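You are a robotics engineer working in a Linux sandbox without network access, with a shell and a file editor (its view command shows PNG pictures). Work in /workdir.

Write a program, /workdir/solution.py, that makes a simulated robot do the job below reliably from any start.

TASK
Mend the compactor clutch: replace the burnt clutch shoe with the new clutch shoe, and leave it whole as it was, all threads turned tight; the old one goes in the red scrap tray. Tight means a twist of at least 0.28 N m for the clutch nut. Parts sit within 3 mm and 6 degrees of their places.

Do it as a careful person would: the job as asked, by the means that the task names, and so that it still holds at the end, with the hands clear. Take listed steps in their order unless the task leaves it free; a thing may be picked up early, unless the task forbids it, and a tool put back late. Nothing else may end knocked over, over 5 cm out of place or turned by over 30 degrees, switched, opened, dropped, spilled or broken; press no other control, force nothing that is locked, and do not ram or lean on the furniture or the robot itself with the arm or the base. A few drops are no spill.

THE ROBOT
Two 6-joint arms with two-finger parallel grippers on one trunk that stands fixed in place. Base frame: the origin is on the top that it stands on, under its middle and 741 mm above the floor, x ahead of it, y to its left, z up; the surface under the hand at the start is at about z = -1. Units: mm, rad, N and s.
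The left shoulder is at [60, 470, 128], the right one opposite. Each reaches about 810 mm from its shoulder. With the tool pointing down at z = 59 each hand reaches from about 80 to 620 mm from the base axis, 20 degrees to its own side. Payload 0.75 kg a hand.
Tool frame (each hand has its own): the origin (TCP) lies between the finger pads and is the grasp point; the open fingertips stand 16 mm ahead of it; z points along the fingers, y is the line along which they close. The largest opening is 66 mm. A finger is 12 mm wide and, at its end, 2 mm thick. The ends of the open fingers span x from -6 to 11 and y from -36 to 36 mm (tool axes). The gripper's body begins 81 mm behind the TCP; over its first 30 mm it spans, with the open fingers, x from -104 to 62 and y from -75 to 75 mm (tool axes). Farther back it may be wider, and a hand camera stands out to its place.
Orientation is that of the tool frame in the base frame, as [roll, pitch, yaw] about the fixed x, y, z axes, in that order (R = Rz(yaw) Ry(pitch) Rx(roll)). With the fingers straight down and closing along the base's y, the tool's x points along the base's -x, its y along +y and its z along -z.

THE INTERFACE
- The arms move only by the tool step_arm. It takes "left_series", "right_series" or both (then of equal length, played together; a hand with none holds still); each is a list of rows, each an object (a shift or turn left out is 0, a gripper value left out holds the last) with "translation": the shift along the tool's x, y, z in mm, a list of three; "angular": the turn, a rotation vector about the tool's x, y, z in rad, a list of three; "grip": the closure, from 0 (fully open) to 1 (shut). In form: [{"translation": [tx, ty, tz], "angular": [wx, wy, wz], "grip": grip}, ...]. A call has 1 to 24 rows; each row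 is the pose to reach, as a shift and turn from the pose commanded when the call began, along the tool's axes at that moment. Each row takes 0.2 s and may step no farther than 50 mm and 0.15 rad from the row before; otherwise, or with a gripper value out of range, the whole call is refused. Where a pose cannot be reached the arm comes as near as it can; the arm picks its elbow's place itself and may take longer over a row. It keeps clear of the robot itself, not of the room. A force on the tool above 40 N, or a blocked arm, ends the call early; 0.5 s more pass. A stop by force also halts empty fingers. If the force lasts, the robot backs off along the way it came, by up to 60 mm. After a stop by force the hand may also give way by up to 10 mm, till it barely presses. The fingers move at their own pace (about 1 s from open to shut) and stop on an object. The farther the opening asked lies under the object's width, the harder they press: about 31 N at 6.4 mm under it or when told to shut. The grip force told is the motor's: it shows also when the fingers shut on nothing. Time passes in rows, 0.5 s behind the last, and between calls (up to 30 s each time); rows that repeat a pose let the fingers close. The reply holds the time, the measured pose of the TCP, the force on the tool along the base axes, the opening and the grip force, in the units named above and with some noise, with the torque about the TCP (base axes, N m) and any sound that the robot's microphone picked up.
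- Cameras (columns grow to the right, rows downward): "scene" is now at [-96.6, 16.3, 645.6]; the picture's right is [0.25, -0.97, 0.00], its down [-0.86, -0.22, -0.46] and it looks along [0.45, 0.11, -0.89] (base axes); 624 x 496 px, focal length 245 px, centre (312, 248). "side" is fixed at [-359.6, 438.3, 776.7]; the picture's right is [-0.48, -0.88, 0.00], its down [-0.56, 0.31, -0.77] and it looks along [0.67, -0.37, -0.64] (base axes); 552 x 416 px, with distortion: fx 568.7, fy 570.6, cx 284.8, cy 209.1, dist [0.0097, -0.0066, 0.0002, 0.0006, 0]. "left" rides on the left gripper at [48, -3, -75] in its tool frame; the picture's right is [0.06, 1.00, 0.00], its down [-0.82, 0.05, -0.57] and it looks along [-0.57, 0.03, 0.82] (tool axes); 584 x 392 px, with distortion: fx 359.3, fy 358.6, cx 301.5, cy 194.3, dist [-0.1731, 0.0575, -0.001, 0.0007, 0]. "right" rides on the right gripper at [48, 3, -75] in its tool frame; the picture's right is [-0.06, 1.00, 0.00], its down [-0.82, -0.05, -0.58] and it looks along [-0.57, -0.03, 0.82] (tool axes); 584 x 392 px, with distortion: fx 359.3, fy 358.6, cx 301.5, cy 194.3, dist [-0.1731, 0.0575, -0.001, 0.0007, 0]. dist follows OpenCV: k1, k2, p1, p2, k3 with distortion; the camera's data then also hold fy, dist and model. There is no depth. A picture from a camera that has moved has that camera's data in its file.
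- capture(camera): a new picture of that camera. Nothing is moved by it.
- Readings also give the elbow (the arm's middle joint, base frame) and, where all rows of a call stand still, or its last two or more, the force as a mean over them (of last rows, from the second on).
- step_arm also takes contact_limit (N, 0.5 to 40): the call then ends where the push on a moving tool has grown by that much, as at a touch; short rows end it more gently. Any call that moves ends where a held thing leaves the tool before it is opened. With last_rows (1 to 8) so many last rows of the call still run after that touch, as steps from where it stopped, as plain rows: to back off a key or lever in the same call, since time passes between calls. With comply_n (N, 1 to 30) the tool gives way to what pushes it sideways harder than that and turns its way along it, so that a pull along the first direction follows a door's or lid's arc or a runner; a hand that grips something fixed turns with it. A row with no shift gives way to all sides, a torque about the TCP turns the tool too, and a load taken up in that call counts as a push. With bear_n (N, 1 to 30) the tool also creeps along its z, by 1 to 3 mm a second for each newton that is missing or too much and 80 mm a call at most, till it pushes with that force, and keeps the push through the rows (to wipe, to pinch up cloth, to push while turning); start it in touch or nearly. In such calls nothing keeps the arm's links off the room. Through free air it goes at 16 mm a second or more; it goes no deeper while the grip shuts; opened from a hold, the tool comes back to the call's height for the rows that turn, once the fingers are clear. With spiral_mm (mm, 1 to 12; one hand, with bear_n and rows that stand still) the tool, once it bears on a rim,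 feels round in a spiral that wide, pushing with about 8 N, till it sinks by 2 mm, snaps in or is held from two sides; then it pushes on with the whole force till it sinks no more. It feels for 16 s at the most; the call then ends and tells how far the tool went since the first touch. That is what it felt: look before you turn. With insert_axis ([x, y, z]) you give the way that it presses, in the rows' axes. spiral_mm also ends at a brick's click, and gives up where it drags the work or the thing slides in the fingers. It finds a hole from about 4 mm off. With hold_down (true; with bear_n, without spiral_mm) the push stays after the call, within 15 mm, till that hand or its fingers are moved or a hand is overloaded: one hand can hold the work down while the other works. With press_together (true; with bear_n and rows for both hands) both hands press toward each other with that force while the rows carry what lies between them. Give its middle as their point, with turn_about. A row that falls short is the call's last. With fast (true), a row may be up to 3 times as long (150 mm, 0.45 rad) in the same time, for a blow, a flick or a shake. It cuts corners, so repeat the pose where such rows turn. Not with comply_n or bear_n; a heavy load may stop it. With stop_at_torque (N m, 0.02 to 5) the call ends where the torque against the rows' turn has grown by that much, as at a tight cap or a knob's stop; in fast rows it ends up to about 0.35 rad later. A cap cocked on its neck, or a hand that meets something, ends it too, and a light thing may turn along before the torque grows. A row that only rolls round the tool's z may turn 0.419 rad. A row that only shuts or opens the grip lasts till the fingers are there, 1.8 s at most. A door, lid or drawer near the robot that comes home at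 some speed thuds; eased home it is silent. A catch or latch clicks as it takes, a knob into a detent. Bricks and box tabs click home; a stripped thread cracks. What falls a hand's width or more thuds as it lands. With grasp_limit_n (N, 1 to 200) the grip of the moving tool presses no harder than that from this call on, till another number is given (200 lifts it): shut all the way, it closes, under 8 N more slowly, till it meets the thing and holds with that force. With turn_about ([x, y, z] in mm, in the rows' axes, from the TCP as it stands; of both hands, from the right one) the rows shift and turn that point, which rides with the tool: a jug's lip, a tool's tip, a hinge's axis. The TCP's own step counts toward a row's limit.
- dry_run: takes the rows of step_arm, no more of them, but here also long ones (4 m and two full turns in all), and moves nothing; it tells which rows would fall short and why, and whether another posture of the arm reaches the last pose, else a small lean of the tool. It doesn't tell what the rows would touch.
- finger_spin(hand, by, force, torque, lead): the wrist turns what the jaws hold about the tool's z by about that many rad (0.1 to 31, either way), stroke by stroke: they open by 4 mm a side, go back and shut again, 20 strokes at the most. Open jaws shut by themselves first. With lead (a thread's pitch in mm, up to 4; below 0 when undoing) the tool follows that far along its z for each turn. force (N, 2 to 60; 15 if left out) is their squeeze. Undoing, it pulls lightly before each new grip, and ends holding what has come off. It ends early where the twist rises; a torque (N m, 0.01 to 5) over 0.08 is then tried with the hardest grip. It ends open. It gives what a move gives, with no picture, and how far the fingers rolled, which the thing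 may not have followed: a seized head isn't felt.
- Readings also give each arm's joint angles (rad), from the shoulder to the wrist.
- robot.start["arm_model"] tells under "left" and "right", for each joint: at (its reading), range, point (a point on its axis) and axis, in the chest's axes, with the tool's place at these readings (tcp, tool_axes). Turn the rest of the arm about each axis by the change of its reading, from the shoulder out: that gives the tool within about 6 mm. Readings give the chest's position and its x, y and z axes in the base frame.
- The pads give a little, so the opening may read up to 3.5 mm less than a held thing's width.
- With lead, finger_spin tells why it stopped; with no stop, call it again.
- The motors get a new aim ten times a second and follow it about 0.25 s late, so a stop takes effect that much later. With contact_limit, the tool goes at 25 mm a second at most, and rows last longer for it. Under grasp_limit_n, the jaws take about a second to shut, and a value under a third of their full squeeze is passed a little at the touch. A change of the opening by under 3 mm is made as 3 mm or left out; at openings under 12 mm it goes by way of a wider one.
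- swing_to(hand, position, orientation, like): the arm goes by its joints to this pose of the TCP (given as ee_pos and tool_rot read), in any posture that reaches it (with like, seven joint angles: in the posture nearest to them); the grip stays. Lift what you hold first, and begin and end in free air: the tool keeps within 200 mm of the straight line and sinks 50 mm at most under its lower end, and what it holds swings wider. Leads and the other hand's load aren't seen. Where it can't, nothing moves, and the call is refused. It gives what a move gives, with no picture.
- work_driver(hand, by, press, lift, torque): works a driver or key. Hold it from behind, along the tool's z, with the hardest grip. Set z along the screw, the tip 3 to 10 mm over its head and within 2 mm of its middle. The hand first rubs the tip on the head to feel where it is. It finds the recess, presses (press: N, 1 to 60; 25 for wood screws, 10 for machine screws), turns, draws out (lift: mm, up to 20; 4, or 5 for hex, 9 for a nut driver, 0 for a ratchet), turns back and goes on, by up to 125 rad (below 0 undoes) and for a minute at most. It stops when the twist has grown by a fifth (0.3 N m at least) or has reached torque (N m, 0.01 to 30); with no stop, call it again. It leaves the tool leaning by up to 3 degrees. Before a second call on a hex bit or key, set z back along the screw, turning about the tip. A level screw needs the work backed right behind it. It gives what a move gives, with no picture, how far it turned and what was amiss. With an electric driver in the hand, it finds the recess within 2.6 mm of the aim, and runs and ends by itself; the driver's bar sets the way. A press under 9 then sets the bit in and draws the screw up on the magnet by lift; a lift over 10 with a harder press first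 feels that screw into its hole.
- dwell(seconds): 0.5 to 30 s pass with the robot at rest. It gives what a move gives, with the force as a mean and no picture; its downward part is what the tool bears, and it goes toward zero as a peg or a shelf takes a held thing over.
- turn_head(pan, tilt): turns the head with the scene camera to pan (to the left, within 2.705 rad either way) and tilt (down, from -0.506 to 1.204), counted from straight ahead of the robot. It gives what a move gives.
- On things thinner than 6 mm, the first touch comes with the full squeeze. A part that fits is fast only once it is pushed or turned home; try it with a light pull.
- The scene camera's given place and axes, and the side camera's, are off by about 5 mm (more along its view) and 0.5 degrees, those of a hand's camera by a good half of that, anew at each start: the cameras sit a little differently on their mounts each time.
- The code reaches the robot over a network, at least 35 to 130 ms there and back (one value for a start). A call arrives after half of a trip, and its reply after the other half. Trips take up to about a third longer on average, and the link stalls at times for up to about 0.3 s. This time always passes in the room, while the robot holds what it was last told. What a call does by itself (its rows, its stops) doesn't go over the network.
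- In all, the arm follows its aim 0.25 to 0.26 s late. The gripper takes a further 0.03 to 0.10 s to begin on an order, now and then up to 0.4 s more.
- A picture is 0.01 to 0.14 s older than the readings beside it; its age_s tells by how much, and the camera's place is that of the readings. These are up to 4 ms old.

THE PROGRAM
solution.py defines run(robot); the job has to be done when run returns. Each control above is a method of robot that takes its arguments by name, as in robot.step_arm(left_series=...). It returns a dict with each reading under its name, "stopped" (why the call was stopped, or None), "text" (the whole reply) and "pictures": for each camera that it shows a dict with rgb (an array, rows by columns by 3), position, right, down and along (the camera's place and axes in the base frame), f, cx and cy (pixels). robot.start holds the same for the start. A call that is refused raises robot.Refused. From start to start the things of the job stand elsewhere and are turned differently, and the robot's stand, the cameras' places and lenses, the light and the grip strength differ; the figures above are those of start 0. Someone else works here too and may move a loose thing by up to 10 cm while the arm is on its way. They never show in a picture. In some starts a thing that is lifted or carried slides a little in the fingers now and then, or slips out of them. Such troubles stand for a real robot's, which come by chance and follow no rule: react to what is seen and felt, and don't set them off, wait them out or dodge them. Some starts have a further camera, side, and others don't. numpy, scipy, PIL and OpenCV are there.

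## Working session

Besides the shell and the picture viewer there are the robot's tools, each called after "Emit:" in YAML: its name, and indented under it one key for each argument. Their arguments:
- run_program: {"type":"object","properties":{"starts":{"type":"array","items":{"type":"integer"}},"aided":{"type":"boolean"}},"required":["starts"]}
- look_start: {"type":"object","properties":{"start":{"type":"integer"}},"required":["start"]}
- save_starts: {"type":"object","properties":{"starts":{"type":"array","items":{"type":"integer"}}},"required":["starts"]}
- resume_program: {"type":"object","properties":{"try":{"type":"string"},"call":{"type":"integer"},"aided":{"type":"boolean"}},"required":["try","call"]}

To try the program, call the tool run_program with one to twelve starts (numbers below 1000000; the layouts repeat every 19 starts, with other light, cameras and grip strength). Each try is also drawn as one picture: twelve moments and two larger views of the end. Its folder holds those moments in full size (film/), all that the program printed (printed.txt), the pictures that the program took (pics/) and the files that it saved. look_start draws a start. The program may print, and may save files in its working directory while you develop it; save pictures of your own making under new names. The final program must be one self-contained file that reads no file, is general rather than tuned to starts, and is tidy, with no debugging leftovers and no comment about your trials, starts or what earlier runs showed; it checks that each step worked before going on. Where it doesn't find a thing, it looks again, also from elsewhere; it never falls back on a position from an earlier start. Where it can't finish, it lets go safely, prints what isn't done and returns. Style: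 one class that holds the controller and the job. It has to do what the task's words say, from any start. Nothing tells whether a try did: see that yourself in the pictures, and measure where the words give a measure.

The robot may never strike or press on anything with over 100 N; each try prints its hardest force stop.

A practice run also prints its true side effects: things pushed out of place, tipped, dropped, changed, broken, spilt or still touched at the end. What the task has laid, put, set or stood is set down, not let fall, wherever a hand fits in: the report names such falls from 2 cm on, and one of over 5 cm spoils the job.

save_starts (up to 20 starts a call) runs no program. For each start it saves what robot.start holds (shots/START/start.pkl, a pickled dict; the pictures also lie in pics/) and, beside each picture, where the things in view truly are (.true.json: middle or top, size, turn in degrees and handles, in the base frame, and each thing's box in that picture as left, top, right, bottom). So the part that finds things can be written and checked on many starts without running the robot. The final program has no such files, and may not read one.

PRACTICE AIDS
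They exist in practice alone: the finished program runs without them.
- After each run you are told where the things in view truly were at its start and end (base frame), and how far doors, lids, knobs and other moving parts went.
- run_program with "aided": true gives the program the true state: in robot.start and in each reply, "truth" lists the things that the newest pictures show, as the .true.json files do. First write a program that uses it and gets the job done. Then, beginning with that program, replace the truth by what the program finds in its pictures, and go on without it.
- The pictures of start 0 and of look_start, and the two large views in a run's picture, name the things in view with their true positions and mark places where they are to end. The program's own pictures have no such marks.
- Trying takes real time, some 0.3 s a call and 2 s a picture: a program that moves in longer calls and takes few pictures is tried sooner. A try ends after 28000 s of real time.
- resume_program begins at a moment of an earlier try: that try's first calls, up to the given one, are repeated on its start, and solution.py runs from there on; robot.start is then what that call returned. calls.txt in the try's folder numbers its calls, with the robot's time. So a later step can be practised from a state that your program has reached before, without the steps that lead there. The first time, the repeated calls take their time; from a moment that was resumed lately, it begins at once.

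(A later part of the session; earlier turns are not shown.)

```bash
cd /workdir && cat src/c_models.py src/d_ctrl.py
```

```text
# ---------------------------------------------------------------- the clutch

def hexagon(across, z, facing=0):
    corners = [heading((k + 0.5) * np.pi / 3) * across / np.sqrt(3) + UP * z for k in range(7)]
    return [line(0.85 * a + 0.15 * b, 0.15 * a + 0.85 * b, 10, (a + b) * [facing, facing, 0])
            for a, b in zip(corners, corners[1:])]


def stand_model():
    """The plate with its bolts, the hub and the shaft."""
    edges = [ring(7.95, 13.4, centre=(x, y)) for x in (52, -52) for y in (42, -42)]
    for s in (1, -1):
        edges.append(line((64.95 * s, -50, PLATE_TOP), (64.95 * s, 50, PLATE_TOP), 30, (-s, 0, 0)))
        edges.append(line((-60, 54.95 * s, PLATE_TOP), (60, 54.95 * s, PLATE_TOP), 30, (0, -s, 0)))
    return shape(edges, [(0, 0, 48.8, 38, HUB_TOP), (0, 0, 12.4, 0, 67.7), (0, 0, 9.3, 0, 112), (0, 0, 6, 0, SHAFT_TOP)])


def stack_model():
    """The whole clutch."""
    edges = [moved_edges(np.eye(4), stand_model()), ring(54.5, 85.9, "far"), ring(54.5, 50, "near"),
             ring(29, 108), ring(19.83, 117.2, "far")]
    return shape(edges, [(0, 0, 54.5, 50, 86), (0, 0, 29, 87, 90), (0, 0, 29, 105, 108), (0, 0, 20, 108, 117),
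                         (0, 0, 11, 117, 130)])


def with_underside(model, edges):
    """The model with further edges that show only from below."""
    below = [(points, tangents, np.tile(-UP, (len(points), 1))) for points, tangents, _ in edges]
    return shape([moved_edges(np.eye(4), model)] + below, model.solids)


def shoe_model():
    """A shoe about the middle of its underside; x points away from the shaft."""
    half, axis, chord = np.radians(50), (-SHOE_MIDDLE, 0), 27.35
    corner, end = np.array([chord - SHOE_MIDDLE, chord * np.tan(half), 20]), heading(half) * 50 + [*axis, 20]
    edges = [ring(50, 19.9, "all", axis, half), ring(46.65, 19.8, "all", axis, half), ring(50, 0, "near", axis, half),
             line(corner * [1, -1, 1], corner, 40), line(corner * [1, -1, 0], corner * [1, 1, 0], 30, (-1, 0, 0))]
    edges += [ring(4, 19.85, centre=hole) for hole in SHOE_HOLES]
    edges += [line(corner * [1, s, 1], end * [1, s, 1], 6) for s in (1, -1)]
    model = shape(edges, [(-y * y / 180, y, 11.2 - y * y / 165, 0, 20) for y in range(-32, 33, 4)])
    return with_underside(model, [(points * [1, 1, 0], *rest) for points, *rest in edges if points[0, 2] > 0])


def shoe_seat(number):
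    return upright((0, 0, 0), number * 2 * np.pi / 3) @ pose((SHOE_MIDDLE, 0, HUB_TOP))


def hub_model():
    """The bare hub with its three shoes."""
    shoe, seats = shoe_model(), [shoe_seat(number) for number in range(3)]
    return shape([moved_edges(seat, shoe) for seat in seats],
                 sum((moved_solids(seat, shoe.solids) for seat in seats), stand_model().solids))


def new_hold(middle, width, depth, side=0.0, lean=1.0, pad=3.0, aim=UP, tipping=TIPPING, play=14):
    """A way to hold a part, given in its own frame.

    The fingers close on a width and reach a depth past its middle. side: from where they come,
    as an angle from z towards x. lean: how far they may lean from that. pad: where the part then
    lies along the tool's x. aim: what is to point up when it is set down. tipping: how far the
    hand may lean for that. play: how much wider the fingers open.
    """
    count = int(lean / LEAN_STEP)
    return SimpleNamespace(frame=pose(middle, (0, side, 0)), width=width, depth=depth, pad=pad, aim=np.array(aim),
                           tipping=tipping, opening=min(OPEN, width + play),
                           leans=np.arange(-count, count + 1) * LEAN_STEP)


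def edge_hold(radius, thickness, depth):
    """The hold by the two faces of a part that stands on its edge."""
    return new_hold((radius, 0, thickness / 2), thickness, depth, np.sign(radius) * np.pi / 2, play=10)


def new_part(name, model, holds, weight, seat=None, **other):
    """A part, with its origin in the middle of its underside. The first of its holds is the usual one.

    entry: the height at which it comes free of the clutch. clearness: the share of its edges that
    has to show in a picture. yaws: the turns at which it looks different. turns: those at which it
    is the same. two_faced: whether its outline is the same when it is turned over.
    """
    part = SimpleNamespace(
        name=name, model=model, holds=holds, weight=weight, pose=None, seat=seat and pose(UP * seat),
        radius=apart(model.points, np.zeros(2)).max(), height=model.points[:, 2].max(), entry=SHAFT_TOP,
        clearness=0.68, yaws=[0.0], turns=np.arange(12) * np.pi / 6, two_faced=False, is_shoe=False)
    return varied(part, **other)


def new_shoe(name):
    holds = [new_hold(UP * 13, 22.8, 0, play=8), edge_hold(5, 20, 4), edge_hold(-5, 20, 4),
             new_hold(UP * 7, 22.8, 0, np.pi, aim=(1, 0, 0), play=8)]
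    return new_part(name, shoe_model(), holds, 1.5, entry=PIN_TOP, yaws=np.radians(np.arange(0, 360, 7.5)),
                    turns=[0.0], two_faced=True, is_shoe=True)


def stack_parts():
    """The parts that lie over the shoes, from the top down."""
    model = shape(hexagon(19.1, 9.6) + hexagon(19.1, 0, 1) + [ring(6.24, 9.6)], [(0, 0, 9.6, 0, 9.6)])
    holds = [new_hold(UP * 4.8, 19.1, 6, pad=0.0), edge_hold(5, 9.6, 4)]
    yield new_part("nut", with_underside(model, hexagon(19.1, 0) + [ring(6.24, 0)]), holds, 0.2, 117.2, clearness=0.6,
                   yaws=np.radians(np.arange(0, 60, 15)), turns=np.arange(6) * np.pi / 3, two_faced=True)

    model = shape([ring(19.9, 8), ring(19.9, 0, "near"), ring(6.5, 8)], [(0, 0, 19.9, 0, 8)])
    holds = [new_hold(UP * 4, 39.8, 7, side) for side in (0, np.pi)] + [edge_hold(10, 8, 8)]
    yield new_part("washer", with_underside(model, [ring(19.9, 0), ring(10.8, 0)]), holds, 0.4, 109.1)

    model = shape([ring(29, 21.5), ring(16.6, 22), ring(29, 0.6, "near")], [(0, 0, 29, 0.4, 22)])
    holds = [new_hold(UP * 20, 58, 7), edge_hold(21, 22, 10)]
    yield new_part("sheave", with_underside(model, [ring(29, 0.6), ring(16.6, 0)]), holds, 3.0, 86.3, two_faced=True)

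    model = shape([ring(54.45, 36.9), ring(54.45, 0, "near"), ring(15, 59.7), ring(10, 59.3), ring(15, 37.6, "near")],
                  [(0, 0, 54.4, 0, 37), (0, 0, 15, 37, 59.5)])
    holds = [new_hold(UP * 50, 30, 9, lean=1.2), edge_hold(46, 37, 8),
             new_hold((53.2, 0, 12), 3, 12, np.pi, play=10)]
    yield new_part("drum", with_underside(model, [ring(54.45, 0)]), holds, 6.0, 49)

    model = shape([ring(45.8, 2.2), ring(17, 15.7), ring(9.87, 15.2), ring(17, 2.8, "near")],
                  [(0, 0, 45.8, 0, 2.4), (0, 0, 17, 2, 15.4)])
    holds = [new_hold(UP * 10.5, 33.6, 5.5), edge_hold(36, 2.4, 8),
             new_hold((26, 0, 1), 39.5, 3.5, np.pi, 0.7, tipping=1.15, play=0)]
    yield new_part("cover", with_underside(model, [ring(45.8, 0), ring(10.2, 0)]), holds, 2.0, 67)


def middle_of(part, T):
    return apply(T, UP * part.height / 2)


def agree(part, A, B):
    """Whether two poses of the part are known and about the same."""
    if A is None or B is None or np.linalg.norm(middle_of(part, A) - middle_of(part, B)) > 5:
        return False
    return abs(A[:3, 2] @ B[:3, 2]) > 0.96 and abs(A[2, 2] - B[2, 2]) < 1


def turned_over(part, T):
    return T @ pose(UP * part.height, (np.pi, 0, 0))


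def resting(part, T):
    """The part's pose with the turn of T, resting on the level 0 with its middle over the origin."""
    return pose(-np.r_[middle_of(part, T)[:2], apply(T, part.model.points)[:, 2].min()]) @ T


def stances(part, tumbled):
    """The ways in which the part may lie: upright, or in any way at all."""
    if not tumbled:
        return [upright((0, 0, 0), yaw) for yaw in part.yaws]
    tilts = np.arange(7 if part.two_faced else 13) * np.pi / 12
    return [resting(part, upright((0, 0, 0), turn) @ pose(turn=(tilt, 0, 0)) @ upright((0, 0, 0), yaw))
            for tilt in tilts for turn in np.linspace(0, 2 * np.pi, int(24 * np.sin(tilt)) + 1, endpoint=False)
            for yaw in part.yaws[::2]]


def countersunk(view, T):
    """Whether the upper face of a shoe in this pose has the countersinks of its underside."""
    rings = [[ring(radius, 20, centre=hole)[0] for hole in SHOE_HOLES] for radius in (5.1, 6.8)]
    sink, face = sample(view.smooth, project(view, apply(inverse(view.camera) @ T, rings)))[..., :2].mean(-1)
    return np.mean(sink / (face + 1e-3)) < 0.93


def new_grip(part, hold, tool, up, plain):
    """A grip on a part; the tool's pose and the way up are given in the part's frame.

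    clear: the tool's pose when it is just clear of the part. rest: the part's pose when it is set
    down as upright as the hand can. plain: whether it can be fitted so; other grips add reach or
    right it.
    """
    back = -tool[:3, 2]
    turn = turn_between(back, hold.aim)
    left = excess(np.linalg.norm(turn) - hold.tipping)                  # this much it has to topple by itself
    top = apply(pose(turn=-turn * left / (left + hold.tipping)), hold.aim)
    rest = resting(part, pose(turn=turn_between(top, UP)))
    sunk = excess(-apply(rest @ tool, hand_points(hold.width))[:, 2].min())
    pitch, slope, _ = np.abs(up @ tool[:3, :3])
    cost = 5 * pitch + 4 * slope + 30 * excess(slope - 0.25) + 5 * left + 20 * excess(left - 1.5) + 0.2 * sunk
    way = UP if up is UP else back
    length = ((part.model.points - apply(tool, UP * FINGERTIP)) @ way).max() + 6
    return SimpleNamespace(pose=tool, clear=pose(way * length) @ tool, hold=hold, rest=rest, cost=cost, plain=plain)


def grips_on(part, T, seated=False):
    """The grips on a part that lies in the pose T. A seated shoe is taken with the hand tilted off the shaft."""
    tilts = [0.0] if not part.is_shoe else [0.12] if seated else [0.0, 0.12, -0.12]
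    up, steepest = (T[2, :3], 0.8) if tilt_of(T) > ASKEW else (UP, 0.5)
    floor = (part.model.points @ up).min() + TIP_ROOM
    for hold, turn, tilt in product(part.holds, part.turns, tilts):
        frame = upright((0, 0, 0), turn) @ hold.frame @ pose(turn=(0, tilt, 0))
        sides = (1, -1) if part.is_shoe or hold.frame[0, 3] else (1,)
        for side, lean in product(sides, [0] if seated else hold.leans):
            tool = frame @ downward((0, 0, 0), side * np.pi / 2) @ pose(turn=(0, lean, 0))
            tool = tool @ pose((-hold.pad, 0, hold.depth - FINGERTIP))
            if -up @ tool[:3, 2] > np.cos(steepest):
                tips = apply(tool, [(x, y * hold.width, FINGERTIP) for x in FINGER[:2, 0] for y in (0.5, -0.5)])
                tool = pose(up * excess(floor - (tips @ up).min())) @ tool
                yield new_grip(part, hold, tool, up, hold is part.holds[0] and tilt == tilts[0] and lean == 0)


class Trouble(Exception):
    """A step did not work."""


class Lost(Trouble):
    """A step did not work, and trying it again would not help."""


class ClutchJob:
    """The controller of the two arms, and the job."""

    def __init__(self, robot):
        self.robot = robot
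        self.reading = robot.start
        self.arms = [self.new_arm(name) for name in ("left", "right")]
        self.arm = None                             # the one that is at work
        self.stack = list(stack_parts())
        self.nut = self.stack[0]
        self.fresh, self.burnt = new_shoe("new shoe"), new_shoe("burnt shoe")
        self.sound = [new_shoe("sound shoe") for _ in range(2)]
        self.parts = self.stack + self.sound + [self.fresh, self.burnt]
        self.stand = stand_model()
        self.clutch = self.clutch_guess = self.tray = self.first_overview = None
        self.threaded = True                        # whether the nut is on its thread
        self.sightings = []
        self.eyes = []                              # where the last few looks were taken from
        self.scene_shift = np.zeros(3)              # from the scene camera's frame to that of the arms
        self.ground = np.zeros(PLAN.shape[:2])      # heights of all that is no part of the job

    def new_arm(self, name):
        """An arm's model, with all its joints turned back to zero, and its state."""
        start = self.robot.start
        model = start["arm_model"][name]
        joints = [0, 1, 3, 4, 5, 6]
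        chest = np.array(start["chest position"])
        axes = np.array(model["axis"])[joints]
        tool = pose(np.array(model["tcp"]) + chest)
        tool[:3, :3] = Rotation.from_matrix(np.array(model["tool_axes"]).T).as_matrix()
        arm = SimpleNamespace(
            name=name, points=np.array(model["point"])[joints] + chest, home=tool,
            axes=axes / np.linalg.norm(axes, axis=1, keepdims=True), joints=joints,
            zero=np.array(model["at"])[joints], limits=np.array(model["range"])[joints],
            offset=np.zeros(6), lag=np.c_[np.zeros(6), FRICTION],
            lag_doubt=np.array([np.diag([6e-3, f / 5]) ** 2 for f in FRICTION]), mount_fit=None,
            holding=None, held=None, grip=None, calibrated=False)
        arm.limits = arm.limits - arm.zero[:, None]
        arm.shoulder = arm.points[1]
        self.read_arm(arm)
        arm.aim = forward(arm, arm.q)[0]
        arm.mount = arm.read_mount = inverse(arm.aim) @ camera_pose(start["pictures"][name])
        return arm

    # ------------------------------------------------------------ readings

    def call(self, control, **arguments):
        """Use a control that moves or waits, and take in its readings."""
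        try:
            self.reading = getattr(self.robot, control)(**arguments)
        except self.robot.Refused as refusal:
            raise Trouble(f"{control} was refused: {refusal}")
        for arm in self.arms:
            self.read_arm(arm)
        return self.reading

    def read_arm(self, arm):
        T = pose(self.reading[f"{arm.name}_ee_pos"])
        T[:3, :3] = Rotation.from_euler("xyz", self.reading[f"{arm.name}_tool_rot"]).as_matrix()
        q = np.array(self.reading[f"{arm.name}_joint angles"])[arm.joints] - arm.zero
        exact = backward(arm, T, q)
        arm.q = exact if exact is not None and np.abs(exact - q).max() < 4 * TICK else q
        arm.roll = -(arm.axes[5] @ arm.home[:3, 2]) * (arm.q[5] + arm.zero[5])   # anticlockwise from above
        arm.gap = self.reading[f"{arm.name}_finger_gap"]
        arm.twist = self.reading[f"{arm.name}_torque"][2]
        arm.force = np.array(self.reading[f"{arm.name}_contact_force"])

    def tool(self, arm):
        """Where the tool truly is."""
        return forward(arm, arm.q + arm.offset)[0]

    def bearing(self, arm, place):
        """The direction from the arm's shoulder to a place."""
        return np.arctan2(place[1] - arm.shoulder[1], place[0] - arm.shoulder[0])

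    def tool_yaw(self, arm, T):
        """The tool's yaw, counted so that the wrist need not pass its stop."""
        bearing = self.bearing(arm, apply(T, WRIST))
        return bearing + wrap(yaw_of(T) + np.pi - bearing)

    # ------------------------------------------------------------ motion

    def joints_for(self, arm, goal, near):
        """The joint readings at which the tool is truly at the goal, or None if out of reach."""
        q = backward(arm, goal, near + arm.offset)
        if q is None:
            return None
        q -= arm.offset
        allowed = np.clip(q, arm.limits[:, 0] + 0.04, arm.limits[:, 1] - 0.04)
        return allowed if np.abs(allowed - q).max() < 0.1 and q[2] + arm.zero[2] > 0.33 else None

    def way(self, arm, start, goal, step):
        """Poses along the straight line to the goal."""
        ends = [(T[:3, 3], self.tool_yaw(arm, T)) for T in (start, goal)]
        leans = [turn_of(T @ inverse(downward(*end))) for T, end in zip((start, goal), ends)]
        shift, turn, lean = ends[1][0] - ends[0][0], ends[1][1] - ends[0][1], leans[1] - leans[0]
        angle = abs(turn) + np.linalg.norm(lean)
        count = int(np.ceil(max(np.linalg.norm(shift) / step, angle / min(0.1, step / 100), 1e-6)))
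        return [pose(ends[0][0] + shift * s, leans[0] + lean * s) @ downward((0, 0, 0), ends[0][1] + turn * s)
                for s in np.arange(1, count + 1) / count]

    def follow(self, arm, poses, free=True):
        """Lead the tool through true poses. Each joint is aimed ahead by the lag that its friction causes."""
        q, side, aims = arm.q, np.zeros(6), []
        for goal in poses:
            joints = self.joints_for(arm, goal, q)
            if joints is None and goal is poses[-1]:
                raise Trouble(f"the {arm.name} arm cannot reach {np.round(goal[:3, 3])}")
            if joints is None:
                continue
            before, q = q, joints
            if len(poses) == 1:
                side = np.sign(q - before) * (np.abs(q - before) > 0.55 * TICK)
            else:
                side = np.clip(side + (q - before) / (0.7 * TICK), -1, 1)
            aims.append(q - arm.lag[:, 0] + arm.lag[:, 1] * side)
        start = arm.q
        for first in range(0, len(aims), 22):
            self.send(arm, [forward(arm, aim)[0] for aim in aims[first:first + 22]])
        if np.linalg.norm(arm.force + UP * self.weight(arm)) < (9 if free else 5.5):
            self.learn_lag(arm, start, side, aims[-1], np.abs(q - before))

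    def send(self, arm, aims):
        """Command poses as they are, one a row."""
        rows, last = [], arm.aim
        for aim in aims:
            step = twist_of(inverse(last) @ aim)
            count = int(max(np.linalg.norm(step[:3]) / 48, np.linalg.norm(step[3:]) / 0.14)) + 1
            rows += [between(last, aim, (k + 1) / count) for k in range(count)]
            last = aim
        for first in range(0, len(rows), 23):
            batch = rows[first:first + 23]
            twists = [twist_of(inverse(arm.aim) @ T) for T in batch + batch[-1:]]
            series = [{"translation": t[:3].tolist(), "angular": t[3:].tolist()} for t in twists]
            self.step(arm, series, batch[-1])

    def step(self, arm, series, aim, **options):
        """Play rows that end at the given aim, and check that they ran and that the load is still held."""
        arm.aim = aim
        reply = self.call("step_arm", **{f"{arm.name}_series": series}, **options)
        stopped = reply["stopped"] or ("it fell short" if "short by" in reply["text"] else None)
        if stopped:
            arm.aim = forward(arm, arm.q)[0]
        part = arm.holding
        if part:
            part.pose = self.tool(arm) @ arm.held
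            if arm.gap < arm.grip.hold.width / 2 - 2 or "left the tool" in (stopped or ""):
                self.set_load(arm, None)
                raise Trouble(f"the {part.name} slipped from the fingers")
        if stopped and "torque grew" not in stopped:
            raise Trouble(f"the {arm.name} arm stopped: {stopped}")

    def learn_lag(self, arm, start, side, aim, pace):
        """Update each joint's sag and friction from where it came to rest (a Kalman filter)."""
        moved = arm.q - start
        side = np.where(np.abs(side) > 0.99, side, np.sign(moved) * (np.abs(moved) > 1.5 * TICK))
        arm.lag_doubt[:, 0, 0] += (4e-3 * np.abs(moved).max()) ** 2 + (0.35 * JITTER) ** 2
        arm.lag_doubt[:, 1, 1] += 1e-4 ** 2
        for j in np.flatnonzero(side):
            row = np.array([1.0, -side[j]])
            doubt = arm.lag_doubt[j]
            gain = doubt @ row / (row @ doubt @ row + JITTER[j] ** 2 + (0.08 * pace[j]) ** 2)
            arm.lag[j] += gain * (arm.q[j] - aim[j] - row @ arm.lag[j])
            arm.lag_doubt[j] = doubt - np.outer(gain, row @ doubt)
        arm.lag[:, 1] = np.clip(arm.lag[:, 1], 0.4 * FRICTION, 2.5 * FRICTION)

    def glide(self, arm, poses):
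        """Follow poses through free air, easing in at the end."""
        before = ([self.tool(arm)] + poses)[-2]
        self.follow(arm, poses[:-1] + [between(before, poses[-1], share) for share in (0.65, 0.9, 1.0)])

    def move(self, arm, goal, step=8.0):
        self.glide(arm, self.way(arm, self.tool(arm), goal, step))

    def miss(self, arm, goal):
        """How far the tool is off the goal; its height and its turn count less."""
        T = self.tool(arm)
        return np.linalg.norm(np.r_[(goal[:3, 3] - T[:3, 3]) * [1, 1, 0.5], 40 * turn_of(goal @ inverse(T))])

    def settle(self, arm, goal, enough=0.55):
        for _ in range(7):
            if self.miss(arm, goal) < enough:
                return
            self.follow(arm, [goal])
            enough *= 1.07

    def lean(self, arm, goal, step=2.5):
        """Aim at a true pose with no allowance for friction, so that the arm pulls towards it like a spring."""
        q = self.joints_for(arm, goal, arm.q)
        if q is None:
            raise Trouble(f"the {arm.name} arm cannot reach {np.round(goal[:3, 3])}")
        aim = forward(arm, q - arm.lag[:, 0])[0]
        count = int(np.linalg.norm(aim[:3, 3] - arm.aim[:3, 3]) / step) + 1
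        self.send(arm, [between(arm.aim, aim, (k + 1) / count) for k in range(count)])

    def roll(self, arm, angle, rise=0.0, step=0.4, **options):
        """Turn the wrist alone, clockwise as seen from above."""
        count = int(abs(angle) / step) + 1
        shares = [(k + 1) / count for k in range(count)] + [1.0]
        series = [{"translation": [0, 0, -rise * s], "angular": [0, 0, angle * s]} for s in shares]
        self.step(arm, series, arm.aim @ pose((0, 0, -rise), (0, 0, angle)), **options)

    def set_fingers(self, arm, opening):
        row = {"grip": float(np.clip(1 - opening / OPEN, 0, 1))}
        self.step(arm, [row] * 3, arm.aim)

    def weight(self, arm):
        return arm.holding.weight if arm.holding else 0.0

    def set_load(self, arm, part):
        """Note what the hand holds, and allow for the sag under its weight."""
        sag = GIVE * forward(arm, arm.q)[1][2] * ((part.weight if part else 0) - self.weight(arm))
        arm.lag[:, 0] -= sag
        arm.lag_doubt[:, 0, 0] += (0.3 * sag) ** 2
        arm.holding, arm.held = part, inverse(self.tool(arm)) @ part.pose if part else None

    # ------------------------------------------------------------ keeping clear

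    @property
    def table(self):
        return 0.0 if self.clutch is None else self.clutch[2, 3]

    def solids(self, without=None):
        """The camera's mast, the stand and the parts as upright cylinders."""
        solids = [(0, 0, 50, 0, 50), (*MAST[:2], 40, 0, 600)]
        if self.clutch is not None:
            solids += moved_solids(self.clutch, self.stand.solids)
        for part in self.parts:
            if part is not without and part.pose is not None:
                solids += moved_solids(part.pose, part.model.solids)
        return np.array(solids, float)

    def surface(self, places, solids, margin=0.0):
        """The level of the topmost known thing at or within a margin of each place."""
        heights = np.zeros(places.shape[:-1])
        if self.clutch is not None:
            heights[within(self.clutch, PLATE_HALF + margin, places)] = PLATE_TOP
        if self.tray is not None:
            heights[within(self.tray, TRAY_HALF + margin, places)] = TRAY_RIM
            heights[within(self.tray, TRAY_HALF - 3 - margin, places)] = TRAY_FLOOR
        offsets = places[..., None, :2] - solids[:, :2]
        covered = (offsets ** 2).sum(-1) < (solids[:, 2] + margin) ** 2
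        return np.maximum(heights + self.table, np.where(covered, solids[:, 4], -np.inf).max(-1, initial=-np.inf))

    def headroom(self, points, solids, floor):
        """How far the points are above all things; the bare table counts as being floor high."""
        cells = np.clip(np.round((points[:, :2] - PLAN[0, 0]) / CELL), 0, np.array(PLAN.shape[1::-1]) - 1).astype(int)
        heights = np.maximum(self.surface(points, solids, 11) - self.table, self.ground[cells[:, 1], cells[:, 0]])
        return (points[:, 2] - self.table - np.where(heights > max(floor, TRAY_FLOOR + 1), heights, floor)).min()

    def strain(self, arm, T):
        """How awkward a tool pose is for the arm; infinite if it is out of reach."""
        wrist = apply(T, WRIST)
        stretch, bearing = np.linalg.norm(wrist - arm.shoulder), self.bearing(arm, wrist)
        if not 200 < stretch < 598 or apart(wrist, arm.shoulder) < 140:
            return np.inf
        droop = np.arccos(stretch / (2 * LIMB)) - np.arcsin((wrist - arm.shoulder)[2] / stretch)
        forearm = (heading(bearing) * np.cos(droop) - UP * np.sin(droop)) @ T[:3, :3]
        bend, turn = np.arccos(forearm[2]), wrap(yaw_of(T) + np.pi - bearing)
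        roll = abs(turn + wrap(np.arctan2(-forearm[1], -forearm[0]) - turn))
        if max(roll, abs(turn)) > ROLL or not 0.4 < bend < 2.24 or T[:3, 2] @ heading(bearing) > 0.55:
            return np.inf
        past_mast = excess(-np.sign(arm.shoulder[1]) * T[1, 3]) * excess(200 - T[0, 3])
        return excess(stretch - 565) / 10 + excess(260 - stretch) / 30 + 0.3 * roll + past_mast / 3000

    def travel(self, arm, goal):
        """Go to a true pose on the lowest way that is clear of everything."""
        self.use(arm)
        points, solids = hand_points(arm.gap), self.solids(arm.holding)
        if arm.holding:
            edges = arm.holding.model.points[::3]
            points = np.vstack([points, apply(arm.held, np.vstack([edges, edges * [1, 1, 0], np.zeros(3)]))])
        way = [self.tool(arm)] + self.way(arm, self.tool(arm), goal, 22)
        way = skirting(skirting(way, arm.shoulder, 220), MAST, 170)
        needed = [T[2, 3] + (18 if arm.holding else 13) - self.headroom(apply(T, points), solids, 20) for T in way]
        levels = np.maximum(maximum_filter(needed, 3), [T[2, 3] for T in way])
        levels = np.minimum(np.maximum.accumulate(levels), np.maximum.accumulate(levels[::-1])[::-1])
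        over = [raised(T, min(level - T[2, 3], 200)) for T, level in zip(way, levels)]
        if levels[0] > way[0][2, 3] + 3:
            self.move(arm, over[0])
        self.glide(arm, over[1:])
        if levels[-1] > goal[2, 3] + 1:
            self.move(arm, goal)

    def use(self, arm):
        """Make this arm the one at work; the other one waits aside."""
        if self.arm and self.arm is not arm:
            self.withdraw(self.arm)
        self.arm = arm

    def withdraw(self, arm):
        self.travel(arm, downward((300, 0.95 * arm.shoulder[1], 300), 0))
        self.arm = None
```

```bash
cd /workdir && cat src/e_look.py
```

```text
    # ------------------------------------------------------------ looking

    def capture(self, camera):
        return view_of(self.robot.capture(camera=camera)["pictures"][camera])

    def overview(self):
        view = self.capture("scene")
        view.camera[:3, 3] += self.scene_shift
        return view

    def look(self, arm):
        """A new picture of the arm's camera, with the camera's true pose."""
        view = self.capture(arm.name)
        q = backward(arm, view.camera @ inverse(arm.read_mount), arm.q)
        view.q = q if q is not None and np.abs(q - arm.q).max() < 0.02 else arm.q
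        if arm.mount_fit is None:
            self.find_mount(arm, view)
        view.camera = forward(arm, view.q + arm.offset)[0] @ arm.mount
        mask_fingers(view, arm.mount, arm.gap)
        return view

    def look_at(self, place, distance, turns=(0, 0.7, -0.7, 1.4, -1.4, 2.1, -2.1), arms=None):
        """Take a picture of a place from the best free pose that wasn't used of late, or give None."""
        options, solids = [], self.solids()
        screens = solids[apart(solids, place) > solids[:, 2] + 1]
        for arm in arms or [arm for arm in self.arms if arm.calibrated]:
            for turn in turns:
                for lean in (0, 0.3, 0.55):
                    T = downward(place, self.bearing(arm, place) + turn) @ pose(turn=(0, -lean, 0))
                    T = T @ pose(-apply(arm.mount, UP * distance))
                    if T[0, 3] > -60 and self.headroom(apply(T, hand_points(OPEN)), solids, 0) > 10:
                        eye = (T @ arm.mount)[:3, 3]
                        cost = 4 * lean + 5 * hidden(place + grid(20, 20), eye, screens).mean()
                        cost += 3 * (arm is not self.arm) + 4 * any(apart(eye, e) < 0.3 * distance for e in self.eyes)
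                        options.append((self.strain(arm, T) + cost, arm, T))
        cost, arm, T = min(options, key=lambda option: option[0], default=(np.inf, None, None))
        if cost == np.inf:
            return None
        self.eyes = self.eyes[-2:] + [(T @ arm.mount)[:3, 3]]
        try:
            self.travel(arm, T)
        except Trouble:
            return None
        if arm.gap < OPEN - 4:
            self.set_fingers(arm, OPEN)
        return self.look(arm)

    def best_fit(self, view, model, guesses, spread, reaches=(7, 5, 3, 2), pivot=(0, 0, 0)):
        """The best of the fits from several guesses (poses in the camera's frame); the first is the likeliest."""
        fits = [fit_edges(view, model, guess, spread, reaches, pivot) for guess in guesses]
        return max(fits, key=lambda fit: fit.count * fit.support * (LIKELIER if fit is fits[0] else 1))

    # ------------------------------------------------------------ calibration

    def find_mount(self, arm, view):
        """Measure how the camera sits on the hand from the outlines of the fingers."""
        fingers = finger_edges(arm.gap)
        guesses = scan_edges(view, fingers, inverse(arm.read_mount), grid(9, 0.75, np.arange(-8, 8.1, 2)))
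        fit = self.best_fit(view, fingers, guesses, [3] * 3 + [0.007] * 3, (9, 6, 4, 3, 2))
        if fit.support > 0.7:
            arm.mount_fit, arm.mount = fit, inverse(fit.seen)

    def sight_clutch(self, arm, view, radius):
        """Find the whole clutch in a picture, within a radius of where it is thought to be."""
        model, shifts = stack_model(), grid(radius, max(1.0, radius / 24), np.arange(-3, 4) * radius / 12)
        guesses = scan_edges(view, model, inverse(view.camera) @ self.clutch, shifts)
        if not self.sightings:
            guesses = [guesses[0] @ upright((0, 0, 0), yaw) for yaw in np.radians(np.arange(0, 180, 6))]
        spread = [4] * 3 + [0.06 if radius > 20 else 0.02] * 3
        fit = self.best_fit(view, model, guesses, spread, (9, 7, 5, 3, 2, 2), UP * 80)
        if fit.support < 0.65 or fit.count < 100 or arm.mount_fit is None:
            return False
        if not self.sightings:
            self.clutch_guess = upright(self.clutch[:3, 3], yaw_of(view.camera @ fit.seen))
        doubt = fit.doubt + np.diag([0.3] * 3 + [0.0015] * 3) ** 2
        self.sightings.append(SimpleNamespace(arm=arm, q=view.q, seen=fit.seen,
                                              weight=np.linalg.inv(np.linalg.cholesky(doubt))))
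        return True

    def fit_arms(self):
        """Fit the joints' offsets, the cameras' mounts and the clutch's place to all sightings of it."""
        arms = [arm for arm in self.arms if any(s.arm is arm for s in self.sightings)]
        pivot = pose(UP * 80)
        mount_floor = np.diag([0.1] * 3 + [0.001] * 3) ** 2
        mount_roots = [np.linalg.cholesky(arm.mount_fit.doubt + mount_floor) for arm in arms]

        def unpack(x):
            clutch = self.clutch_guess @ upright(x[:3] * [10, 10, 8], 0.1 * x[3])
            blocks = x[4:].reshape(-1, 2, 6)
            mounts = [root @ block[1] for root, block in zip(mount_roots, blocks)]
            return clutch, {arm.name: (block[0] * JOINT_DOUBT, inverse(arm.mount_fit.seen @ pose(m[:3], m[3:])))
                            for arm, block, m in zip(arms, blocks, mounts)}

        def misses(x):
            clutch, state = unpack(x)
            terms = [x]
            for s in self.sightings:
                offset, mount = state[s.arm.name]
                found = forward(s.arm, s.q + offset)[0] @ mount @ s.seen
                terms.append(s.weight @ twist_of(inverse(clutch @ pivot) @ found @ pivot))
            return np.concatenate(terms)

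        result = least_squares(misses, np.zeros(4 + 12 * len(arms)), loss="soft_l1", f_scale=2.5, max_nfev=15)
        clutch, state = unpack(result.x)
        self.place_clutch(clutch)
        for arm in arms:
            arm.offset, arm.mount = state[arm.name]

    def place_clutch(self, T):
        self.clutch = T
        for part in self.stack:
            part.pose = T @ part.seat

    def calibrate(self, arm):
        """Look at the whole clutch from several sides, and learn the arm's errors from that."""
        count = 0
        for turn, distance in ((0, 290), (0, 210), (-0.6, 200), (-1.3, 200), (1.3, 200), (0.6, 200)):
            view = self.look_at(apply(self.clutch, UP * 85), distance if count else 290, [turn], [arm])
            if view and self.sight_clutch(arm, view, (55, 14, 10, 6)[min(count, 3)]):
                self.fit_arms()
                count += 1
        arm.calibrated = count > 0

    # ------------------------------------------------------------ finding things

    def survey(self):
        """Get the arms out of the way, find the clutch, calibrate on it and map the table."""
        for arm in self.arms:
            self.withdraw(arm)
        for pan in (0.0, 0.4, -0.4):
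            self.call("turn_head", pan=pan, tilt=1.1)
            view = self.overview()
            kinds = kinds_at(view, 93)
            score = (share_around(kinds.red, 19, 31) * share_around(kinds.dark, 36, 50)
                     * share_around(~kinds.red, 40, 70) ** 3 * share_around(kinds.bare, 100, 130))
            for cell in peaks(score, 15, 0.02, 2):
                self.place_clutch(upright((*PLAN[cell], 0)))
                near, far = sorted(self.arms, key=lambda arm: apart(arm.shoulder, PLAN[cell]))
                self.calibrate(near)
                if near.calibrated:
                    self.calibrate(far)
                    self.scene_shift = self.clutch[:3, 3] - [*PLAN[cell], 0]
                    view.camera[:3, 3] += self.scene_shift
                    return self.map_table(view)
                self.withdraw(near)
        raise Trouble("the clutch was not found")

    def map_table(self, view):
        """Find the tray and the new shoe, and note how high all else may be."""
        self.find_tray(view)
        guesses = self.spot_new_shoe(view)
        self.fresh.pose = upright(guesses[0]) if guesses else None
        patches = cv2.connectedComponents(cv2.medianBlur(np.uint8(kinds_at(view, self.table).bare), 5))[1]
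        other = patches != np.bincount(patches[patches > 0]).argmax()
        heights = relief(self.unexplained(view, other, self.solids()[2:], 24), view.camera[:3, 3] - UP * self.table)
        self.ground = np.maximum(maximum_filter(heights, 5), maximum_filter(heights, 15) - 70)
        self.first_overview = view

    def unexplained(self, view, mask, solids, margin):
        """The cells of a mask that show nothing of the job's things, within a margin."""
        cells, rest = np.c_[PLAN[mask], np.full(mask.sum(), self.table)], mask.copy()
        known = self.surface(cells, solids, margin + 4) > self.table
        rest[mask] = ~(known | hidden(cells, view.camera[:3, 3], solids + [0, 0, margin - 4, 0, 0]))
        return rest

    def changes(self, view, part):
        """Places where the table looks different from how it did at first, and no other part is."""
        (now, shown), (first, _) = (colours_at(v, PLAN, self.table) for v in (view, self.first_overview))
        change = np.log((now + 8) / (first + 8))
        changed = shown & (np.abs(change - np.median(change[shown], axis=0)).max(-1) > 0.15) & (self.ground < 100)
        score = share_around(self.unexplained(view, changed, self.solids(part), 12), 0, part.radius + 4)
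        places, eye = [np.r_[PLAN[cell], self.table] for cell in peaks(score, 14, 0.15, 8)], view.camera[:3, 3]
        return [place + (eye - place) * part.height / 2 / (eye - place)[2] for place in places]

    def spot_new_shoe(self, view):
        """Places where something small and yellow lies on the bare table."""
        kinds = kinds_at(view, self.table + 15)
        score = share_around(kinds.yellow, 0, 30) * share_around(kinds.bare, 48, 64) ** 2
        return [np.r_[PLAN[cell], self.table] for cell in peaks(score, 15, 0.015, 3)]

    def find_tray(self, view):
        """Lay the tray's outline over as much red and as little bare table as can be."""
        kinds = kinds_at(view, self.table + 0.65 * TRAY_RIM)
        evidence = np.float32(kinds.red) - kinds.bare
        span = np.arange(-26, 27) * CELL
        around = np.dstack(np.meshgrid(span, span))
        yaws = np.radians(np.arange(0, 180, 5))
        kernels = [np.float32(within(upright((0, 0, 0), yaw), TRAY_HALF + 6, around)) for yaw in yaws]
        scores = np.array([cv2.filter2D(evidence, -1, kernel / kernel.sum()) for kernel in kernels])
        turn, *cell = np.unravel_index(scores.argmax(), scores.shape)
        if scores.max() > 0.35:
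            self.tray = upright((*PLAN[tuple(cell)], self.table), yaws[turn])
        return scores.max() > 0.35

    def find_burnt_shoe(self):
        """Measure the seats of the three shoes, and tell the burnt one by its dark top."""
        model = hub_model()
        top = np.array([(x, y, 20) for x in (-8, -4, 0, 4) for y in (-23, -6, 0, 6, 23)], float)
        for turn in (0, 1.2, -1.2, 0.6, -0.6):
            view = self.look_at(apply(self.clutch, UP * 70), 215, [turn])
            if view is None:
                continue
            seen = inverse(view.camera) @ self.clutch
            guesses = [seen @ upright((0, 0, 0), yaw) for yaw in np.radians(np.arange(0, 120, 5))]
            fit = self.best_fit(view, model, guesses, [0.7] * 3 + [0.004, 0.004, 0.05])
            hub = upright((0, 0, 0), yaw_of(inverse(seen) @ fit.seen))
            seats = [hub @ shoe_seat(number) for number in range(3)]
            lights = []
            for seat in seats:
                points = apply(self.clutch @ seat, top)
                colours, shown = colours_at(view, points, points[0, 2])
                shown &= ~hidden(points, view.camera[:3, 3], self.solids() + [0, 0, 2, 0, 0])
                lights.append(np.median(colours[shown, :2]) if shown.sum() > 3 else np.nan)
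            order = np.argsort(lights)
            if fit.support > 0.6 and lights[order[0]] < 0.75 * lights[order[1]]:
                for shoe, number in zip([self.burnt] + self.sound, order):
                    shoe.seat, shoe.pose = seats[number], self.clutch @ seats[number]
                self.fresh.seat = self.burnt.seat
                return
        raise Trouble("the burnt shoe could not be told from the others")

    def measure(self, view, part, guesses, spread):
        """Fit the part to a picture, beginning at guesses of its pose. From a grade of 1 on it is seen."""
        screens = self.solids(part)
        model = varied(part.model, screens=screens[apart(screens, guesses[0][:3, 3]) < 150])
        guesses = [inverse(view.camera) @ T for T in guesses]
        wide = part.radius > 25 and (guesses[0][2, 3] < 125 or min(spread[3:]) > 0.1)
        reaches = (13, 9, 6, 4, 3, 2) if wide else (7, 5, 3, 2)
        fit = self.best_fit(view, model, guesses, spread, reaches, UP * 0.75 * part.height)
        fit.pose = view.camera @ fit.seen
        fit.grade = fit.support / part.clearness if fit.count >= 30 else 0.0
        fit.merit = fit.count * fit.grade
        return fit

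    def refit(self, view, part, radius, tilts, rigour=0.85, levels=(0,)):
        """Measure a part that is close to where it is thought to be. Tells whether it is there."""
        shifts = grid(radius, 0.7, levels) @ part.pose[:3, :3]
        found = scan_edges(view, part.model, inverse(view.camera) @ part.pose, shifts)
        guesses = [part.pose] + [view.camera @ T for T in found]
        if len(part.yaws) > 1:
            guesses += [T @ upright((0, 0, 0), turn) for T in guesses[:2] for turn in (part.yaws[1], -part.yaws[1])]
        fit = self.measure(view, part, guesses, [2, 2, 1.5, *tilts, 0.1])
        if fit.grade >= rigour:
            part.pose = fit.pose
        return fit.grade >= rigour

    def spot(self, view, part, centre, radius, tumbled):
        """The likeliest poses of the part, on the table or on something, about a centre."""
        pixel = np.linalg.norm(view.camera[:3, 3] - centre) / view.focus[0]
        blur = max(EDGE_BLUR, 0.05 * tumbled * part.radius / pixel)
        view = varied(view, field=edge_field(view.smooth, view.faint, blur))
        places, solids = grid(radius, 1.5 * blur * pixel) + centre, self.solids(part)
        solids = solids[apart(solids, centre) < radius + 60]
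        levels = [np.c_[places[:, :2], self.surface(places, things)] for things in (solids, solids[:0])]
        places, poses = np.unique(np.vstack(levels), axis=0), stances(part, tumbled)
        scores = np.array([edge_scores(view, part.model, inverse(view.camera) @ pose(centre) @ T,
                                       (places - centre) @ T[:3, :3]) for T in poses])
        best = {(scores[:, k].argmax(), k) for k in best_places(places, scores.max(0), 7, 3)}
        best |= {(number, scores[number].argmax()) for number in np.argsort(-scores.max(1))[:20 * tumbled]}
        return [pose(places[k]) @ poses[number] for number, k in best if scores[number, k] > 0.2]

    def search(self, view, part, centre, radius, tumbled=False):
        """The fits of a part about a centre, the best first. Seated is likelier than upright, and that than tumbled."""
        trials = [([T], [3, 3, 1.5, 0.015, 0.015, 0.1], LIKELIER) for T in self.spot(view, part, centre, radius, False)]
        if tumbled:
            trials += [([T], [8, 8, 8, 0.2, 0.2, 0.2], 1) for T in self.spot(view, part, centre, radius, True)]
        if part.seat is not None and apart((self.clutch @ part.seat)[:3, 3], centre) < radius:
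            guesses = [self.clutch @ part.seat @ upright(UP * height, yaw)
                       for height in np.arange(0, part.entry - part.seat[2, 3] + 2, 3)
                       for yaw in ([0] if part.is_shoe else part.yaws)]
            trials.append((guesses, [0.8, 0.8, 2, 0.02, 0.02, 0.1], LIKELIER ** 2))
        fits = [(self.measure(view, part, guesses, spread), odds) for guesses, spread, odds in trials]
        fits.sort(key=lambda pair: (pair[0].grade < 1, -pair[0].merit * pair[1]))
        return [fit for fit, _ in fits if self.credible(view, part, fit)]

    def credible(self, view, part, fit):
        """Whether enough of the part shows for a fit, it rests on something, and it isn't another shoe."""
        middle, points = middle_of(part, fit.pose), apply(fit.pose, part.model.points)
        twins = [shoe for shoe in self.parts if shoe.is_shoe and shoe is not part and shoe.pose is not None]
        if part.is_shoe and any(np.linalg.norm(middle_of(shoe, shoe.pose) - middle) < 17 for shoe in twins):
            return False
        doubt = 0.025 * fit.seen[2, 3]
        if points[:, 2].min() < self.table - 1.5 * doubt or self.headroom(points, self.solids(part), 1) > doubt:
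            return False
        return fit.count > 0.35 * len(outline(view, part.model, fit.seen)[0])

    def sight(self, view, part, place, tumbled):
        """The pose of a part that is clearly seen near a place, or None.

        Where both its faces look alike, it has likely turned the lesser way.
        """
        fits = self.search(view, part, place, 40, tumbled)
        if not fits or fits[0].grade < 1:
            return None
        found = fits[0].pose
        if part.two_faced:
            before = UP if part.pose is None or abs(found[2, 2]) > 0.5 else None
            found = max(found, turned_over(part, found), key=lambda T: T[2, 2] if before is UP else
                        (T[:3, :3] * part.pose[:3, :3] * [1, 1, 2]).sum())
        if part is self.fresh and found[2, 2] > 0.5 and countersunk(view, found):
            return turned_over(part, found)
        return found

    def see_close(self, part, place):
        """Look for a part from close by, till two sightings of it agree. Tells whether it is there."""
        known, misses = [part.pose], 2
        while misses and len(known) < 5:
            view, found = self.look_at(place, 135 + 1.3 * part.radius), None
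            if view:
                found = self.sight(view, part, place, False)
                if not agree(part, found, part.pose):
                    found = self.sight(view, part, place, True)
            if any(agree(part, found, T) for T in known):
                part.pose = found
                return True
            if found is None:
                misses -= 1
            else:
                known.append(found)
                place, misses = middle_of(part, found), 2
        return False

    def haunts(self, part, last):
        """Places where a part may be: the last, those where the table has changed, and those about the clutch."""
        yield last
        if self.arm:
            self.withdraw(self.arm)
        view = self.overview()
        yield from sorted(self.changes(view, part), key=lambda place: apart(place, last))[:4]
        yield from self.spot_new_shoe(view) if part is self.fresh else []
        around = [self.clutch[:3, 3] + 75 * heading(angle) + UP * 30 for angle in np.arange(7) * 0.9]
        yield from sorted(around + [self.clutch[:3, 3] + UP * 90], key=lambda place: apart(place, last))
        for centre in sorted(np.r_[last[:2], self.table] + grid(320, 140), key=lambda centre: apart(centre, last)):
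            view = self.look_at(centre + UP * part.height, 290)
            fits = self.search(view, part, centre, 110, not part.is_shoe)[:2] if view else []
            yield from (middle_of(part, fit.pose) for fit in fits if fit.grade > 0.8)

    def find(self, part):
        last = self.clutch[:3, 3] if part.pose is None else middle_of(part, part.pose)
        last = np.r_[last[:2], min(last[2], self.surface(last[None], self.solids(part))[0] + part.height / 2)]
        if not any(self.see_close(part, place) for place in self.haunts(part, last)):
            raise Lost(f"the {part.name} was not found")

    def where(self, part):
        """Whether a part is in the tray, in its seat or flat on the table clear of the clutch."""
        place = part.pose[:3, 3]
        if self.tray is not None and within(self.tray, TRAY_HALF, place):
            return TRAY if middle_of(part, part.pose)[2] < self.table + TRAY_FLOOR + 18 else None
        if tilt_of(part.pose) > ASKEW:
            return None
        if part.seat is not None:
            miss = inverse(self.clutch @ part.seat) @ part.pose
            home = self.threaded if part is self.nut else abs(miss[2, 3]) < 2.2
            if home and apart(miss[:3, 3], np.zeros(2)) < 2.5:
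                return SEAT
        return TABLE if apart(place, self.clutch[:3, 3]) > 90 + part.radius and place[2] < self.table + 7 else None

    def free_spots(self, part, arms, radius):
        """Clear places on the table that these arms reach, the best first. The best that both reach is kept for passing parts."""
        bare = cv2.medianBlur(np.uint8(kinds_at(self.overview(), self.table).bare), 3) > 0
        room = room_in(bare & (self.surface(PLAN, self.solids(part), 3) <= self.table))
        distance = apart(PLAN, self.clutch[:3, 3])
        hemmed = excess(150 - distance) + excess(150 - apart(PLAN, np.zeros(2))) + excess(-PLAN[..., 0])
        hemmed += 0.3 * (excess(110 - room_in(self.ground < 100)) + excess(PLAN[..., 0] - self.clutch[0, 3] - 40))

        def best(radius, arms):
            flaws = hemmed + excess(max(radius + 20, 56) - room)
            flaws += sum(excess(np.abs(apart(PLAN, arm.shoulder) - 395) - 130) for arm in arms)
            merit = (room > radius + 8) / (distance + 10 * flaws + 1)
            return [np.r_[PLAN[cell], self.table] for cell in peaks(merit, 10, 0, 20)]

        for kept in best(self.burnt.radius, self.arms)[:2 - len(arms)]:
            room = np.minimum(room, apart(PLAN, kept) - 66)
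        return best(radius, arms)
```

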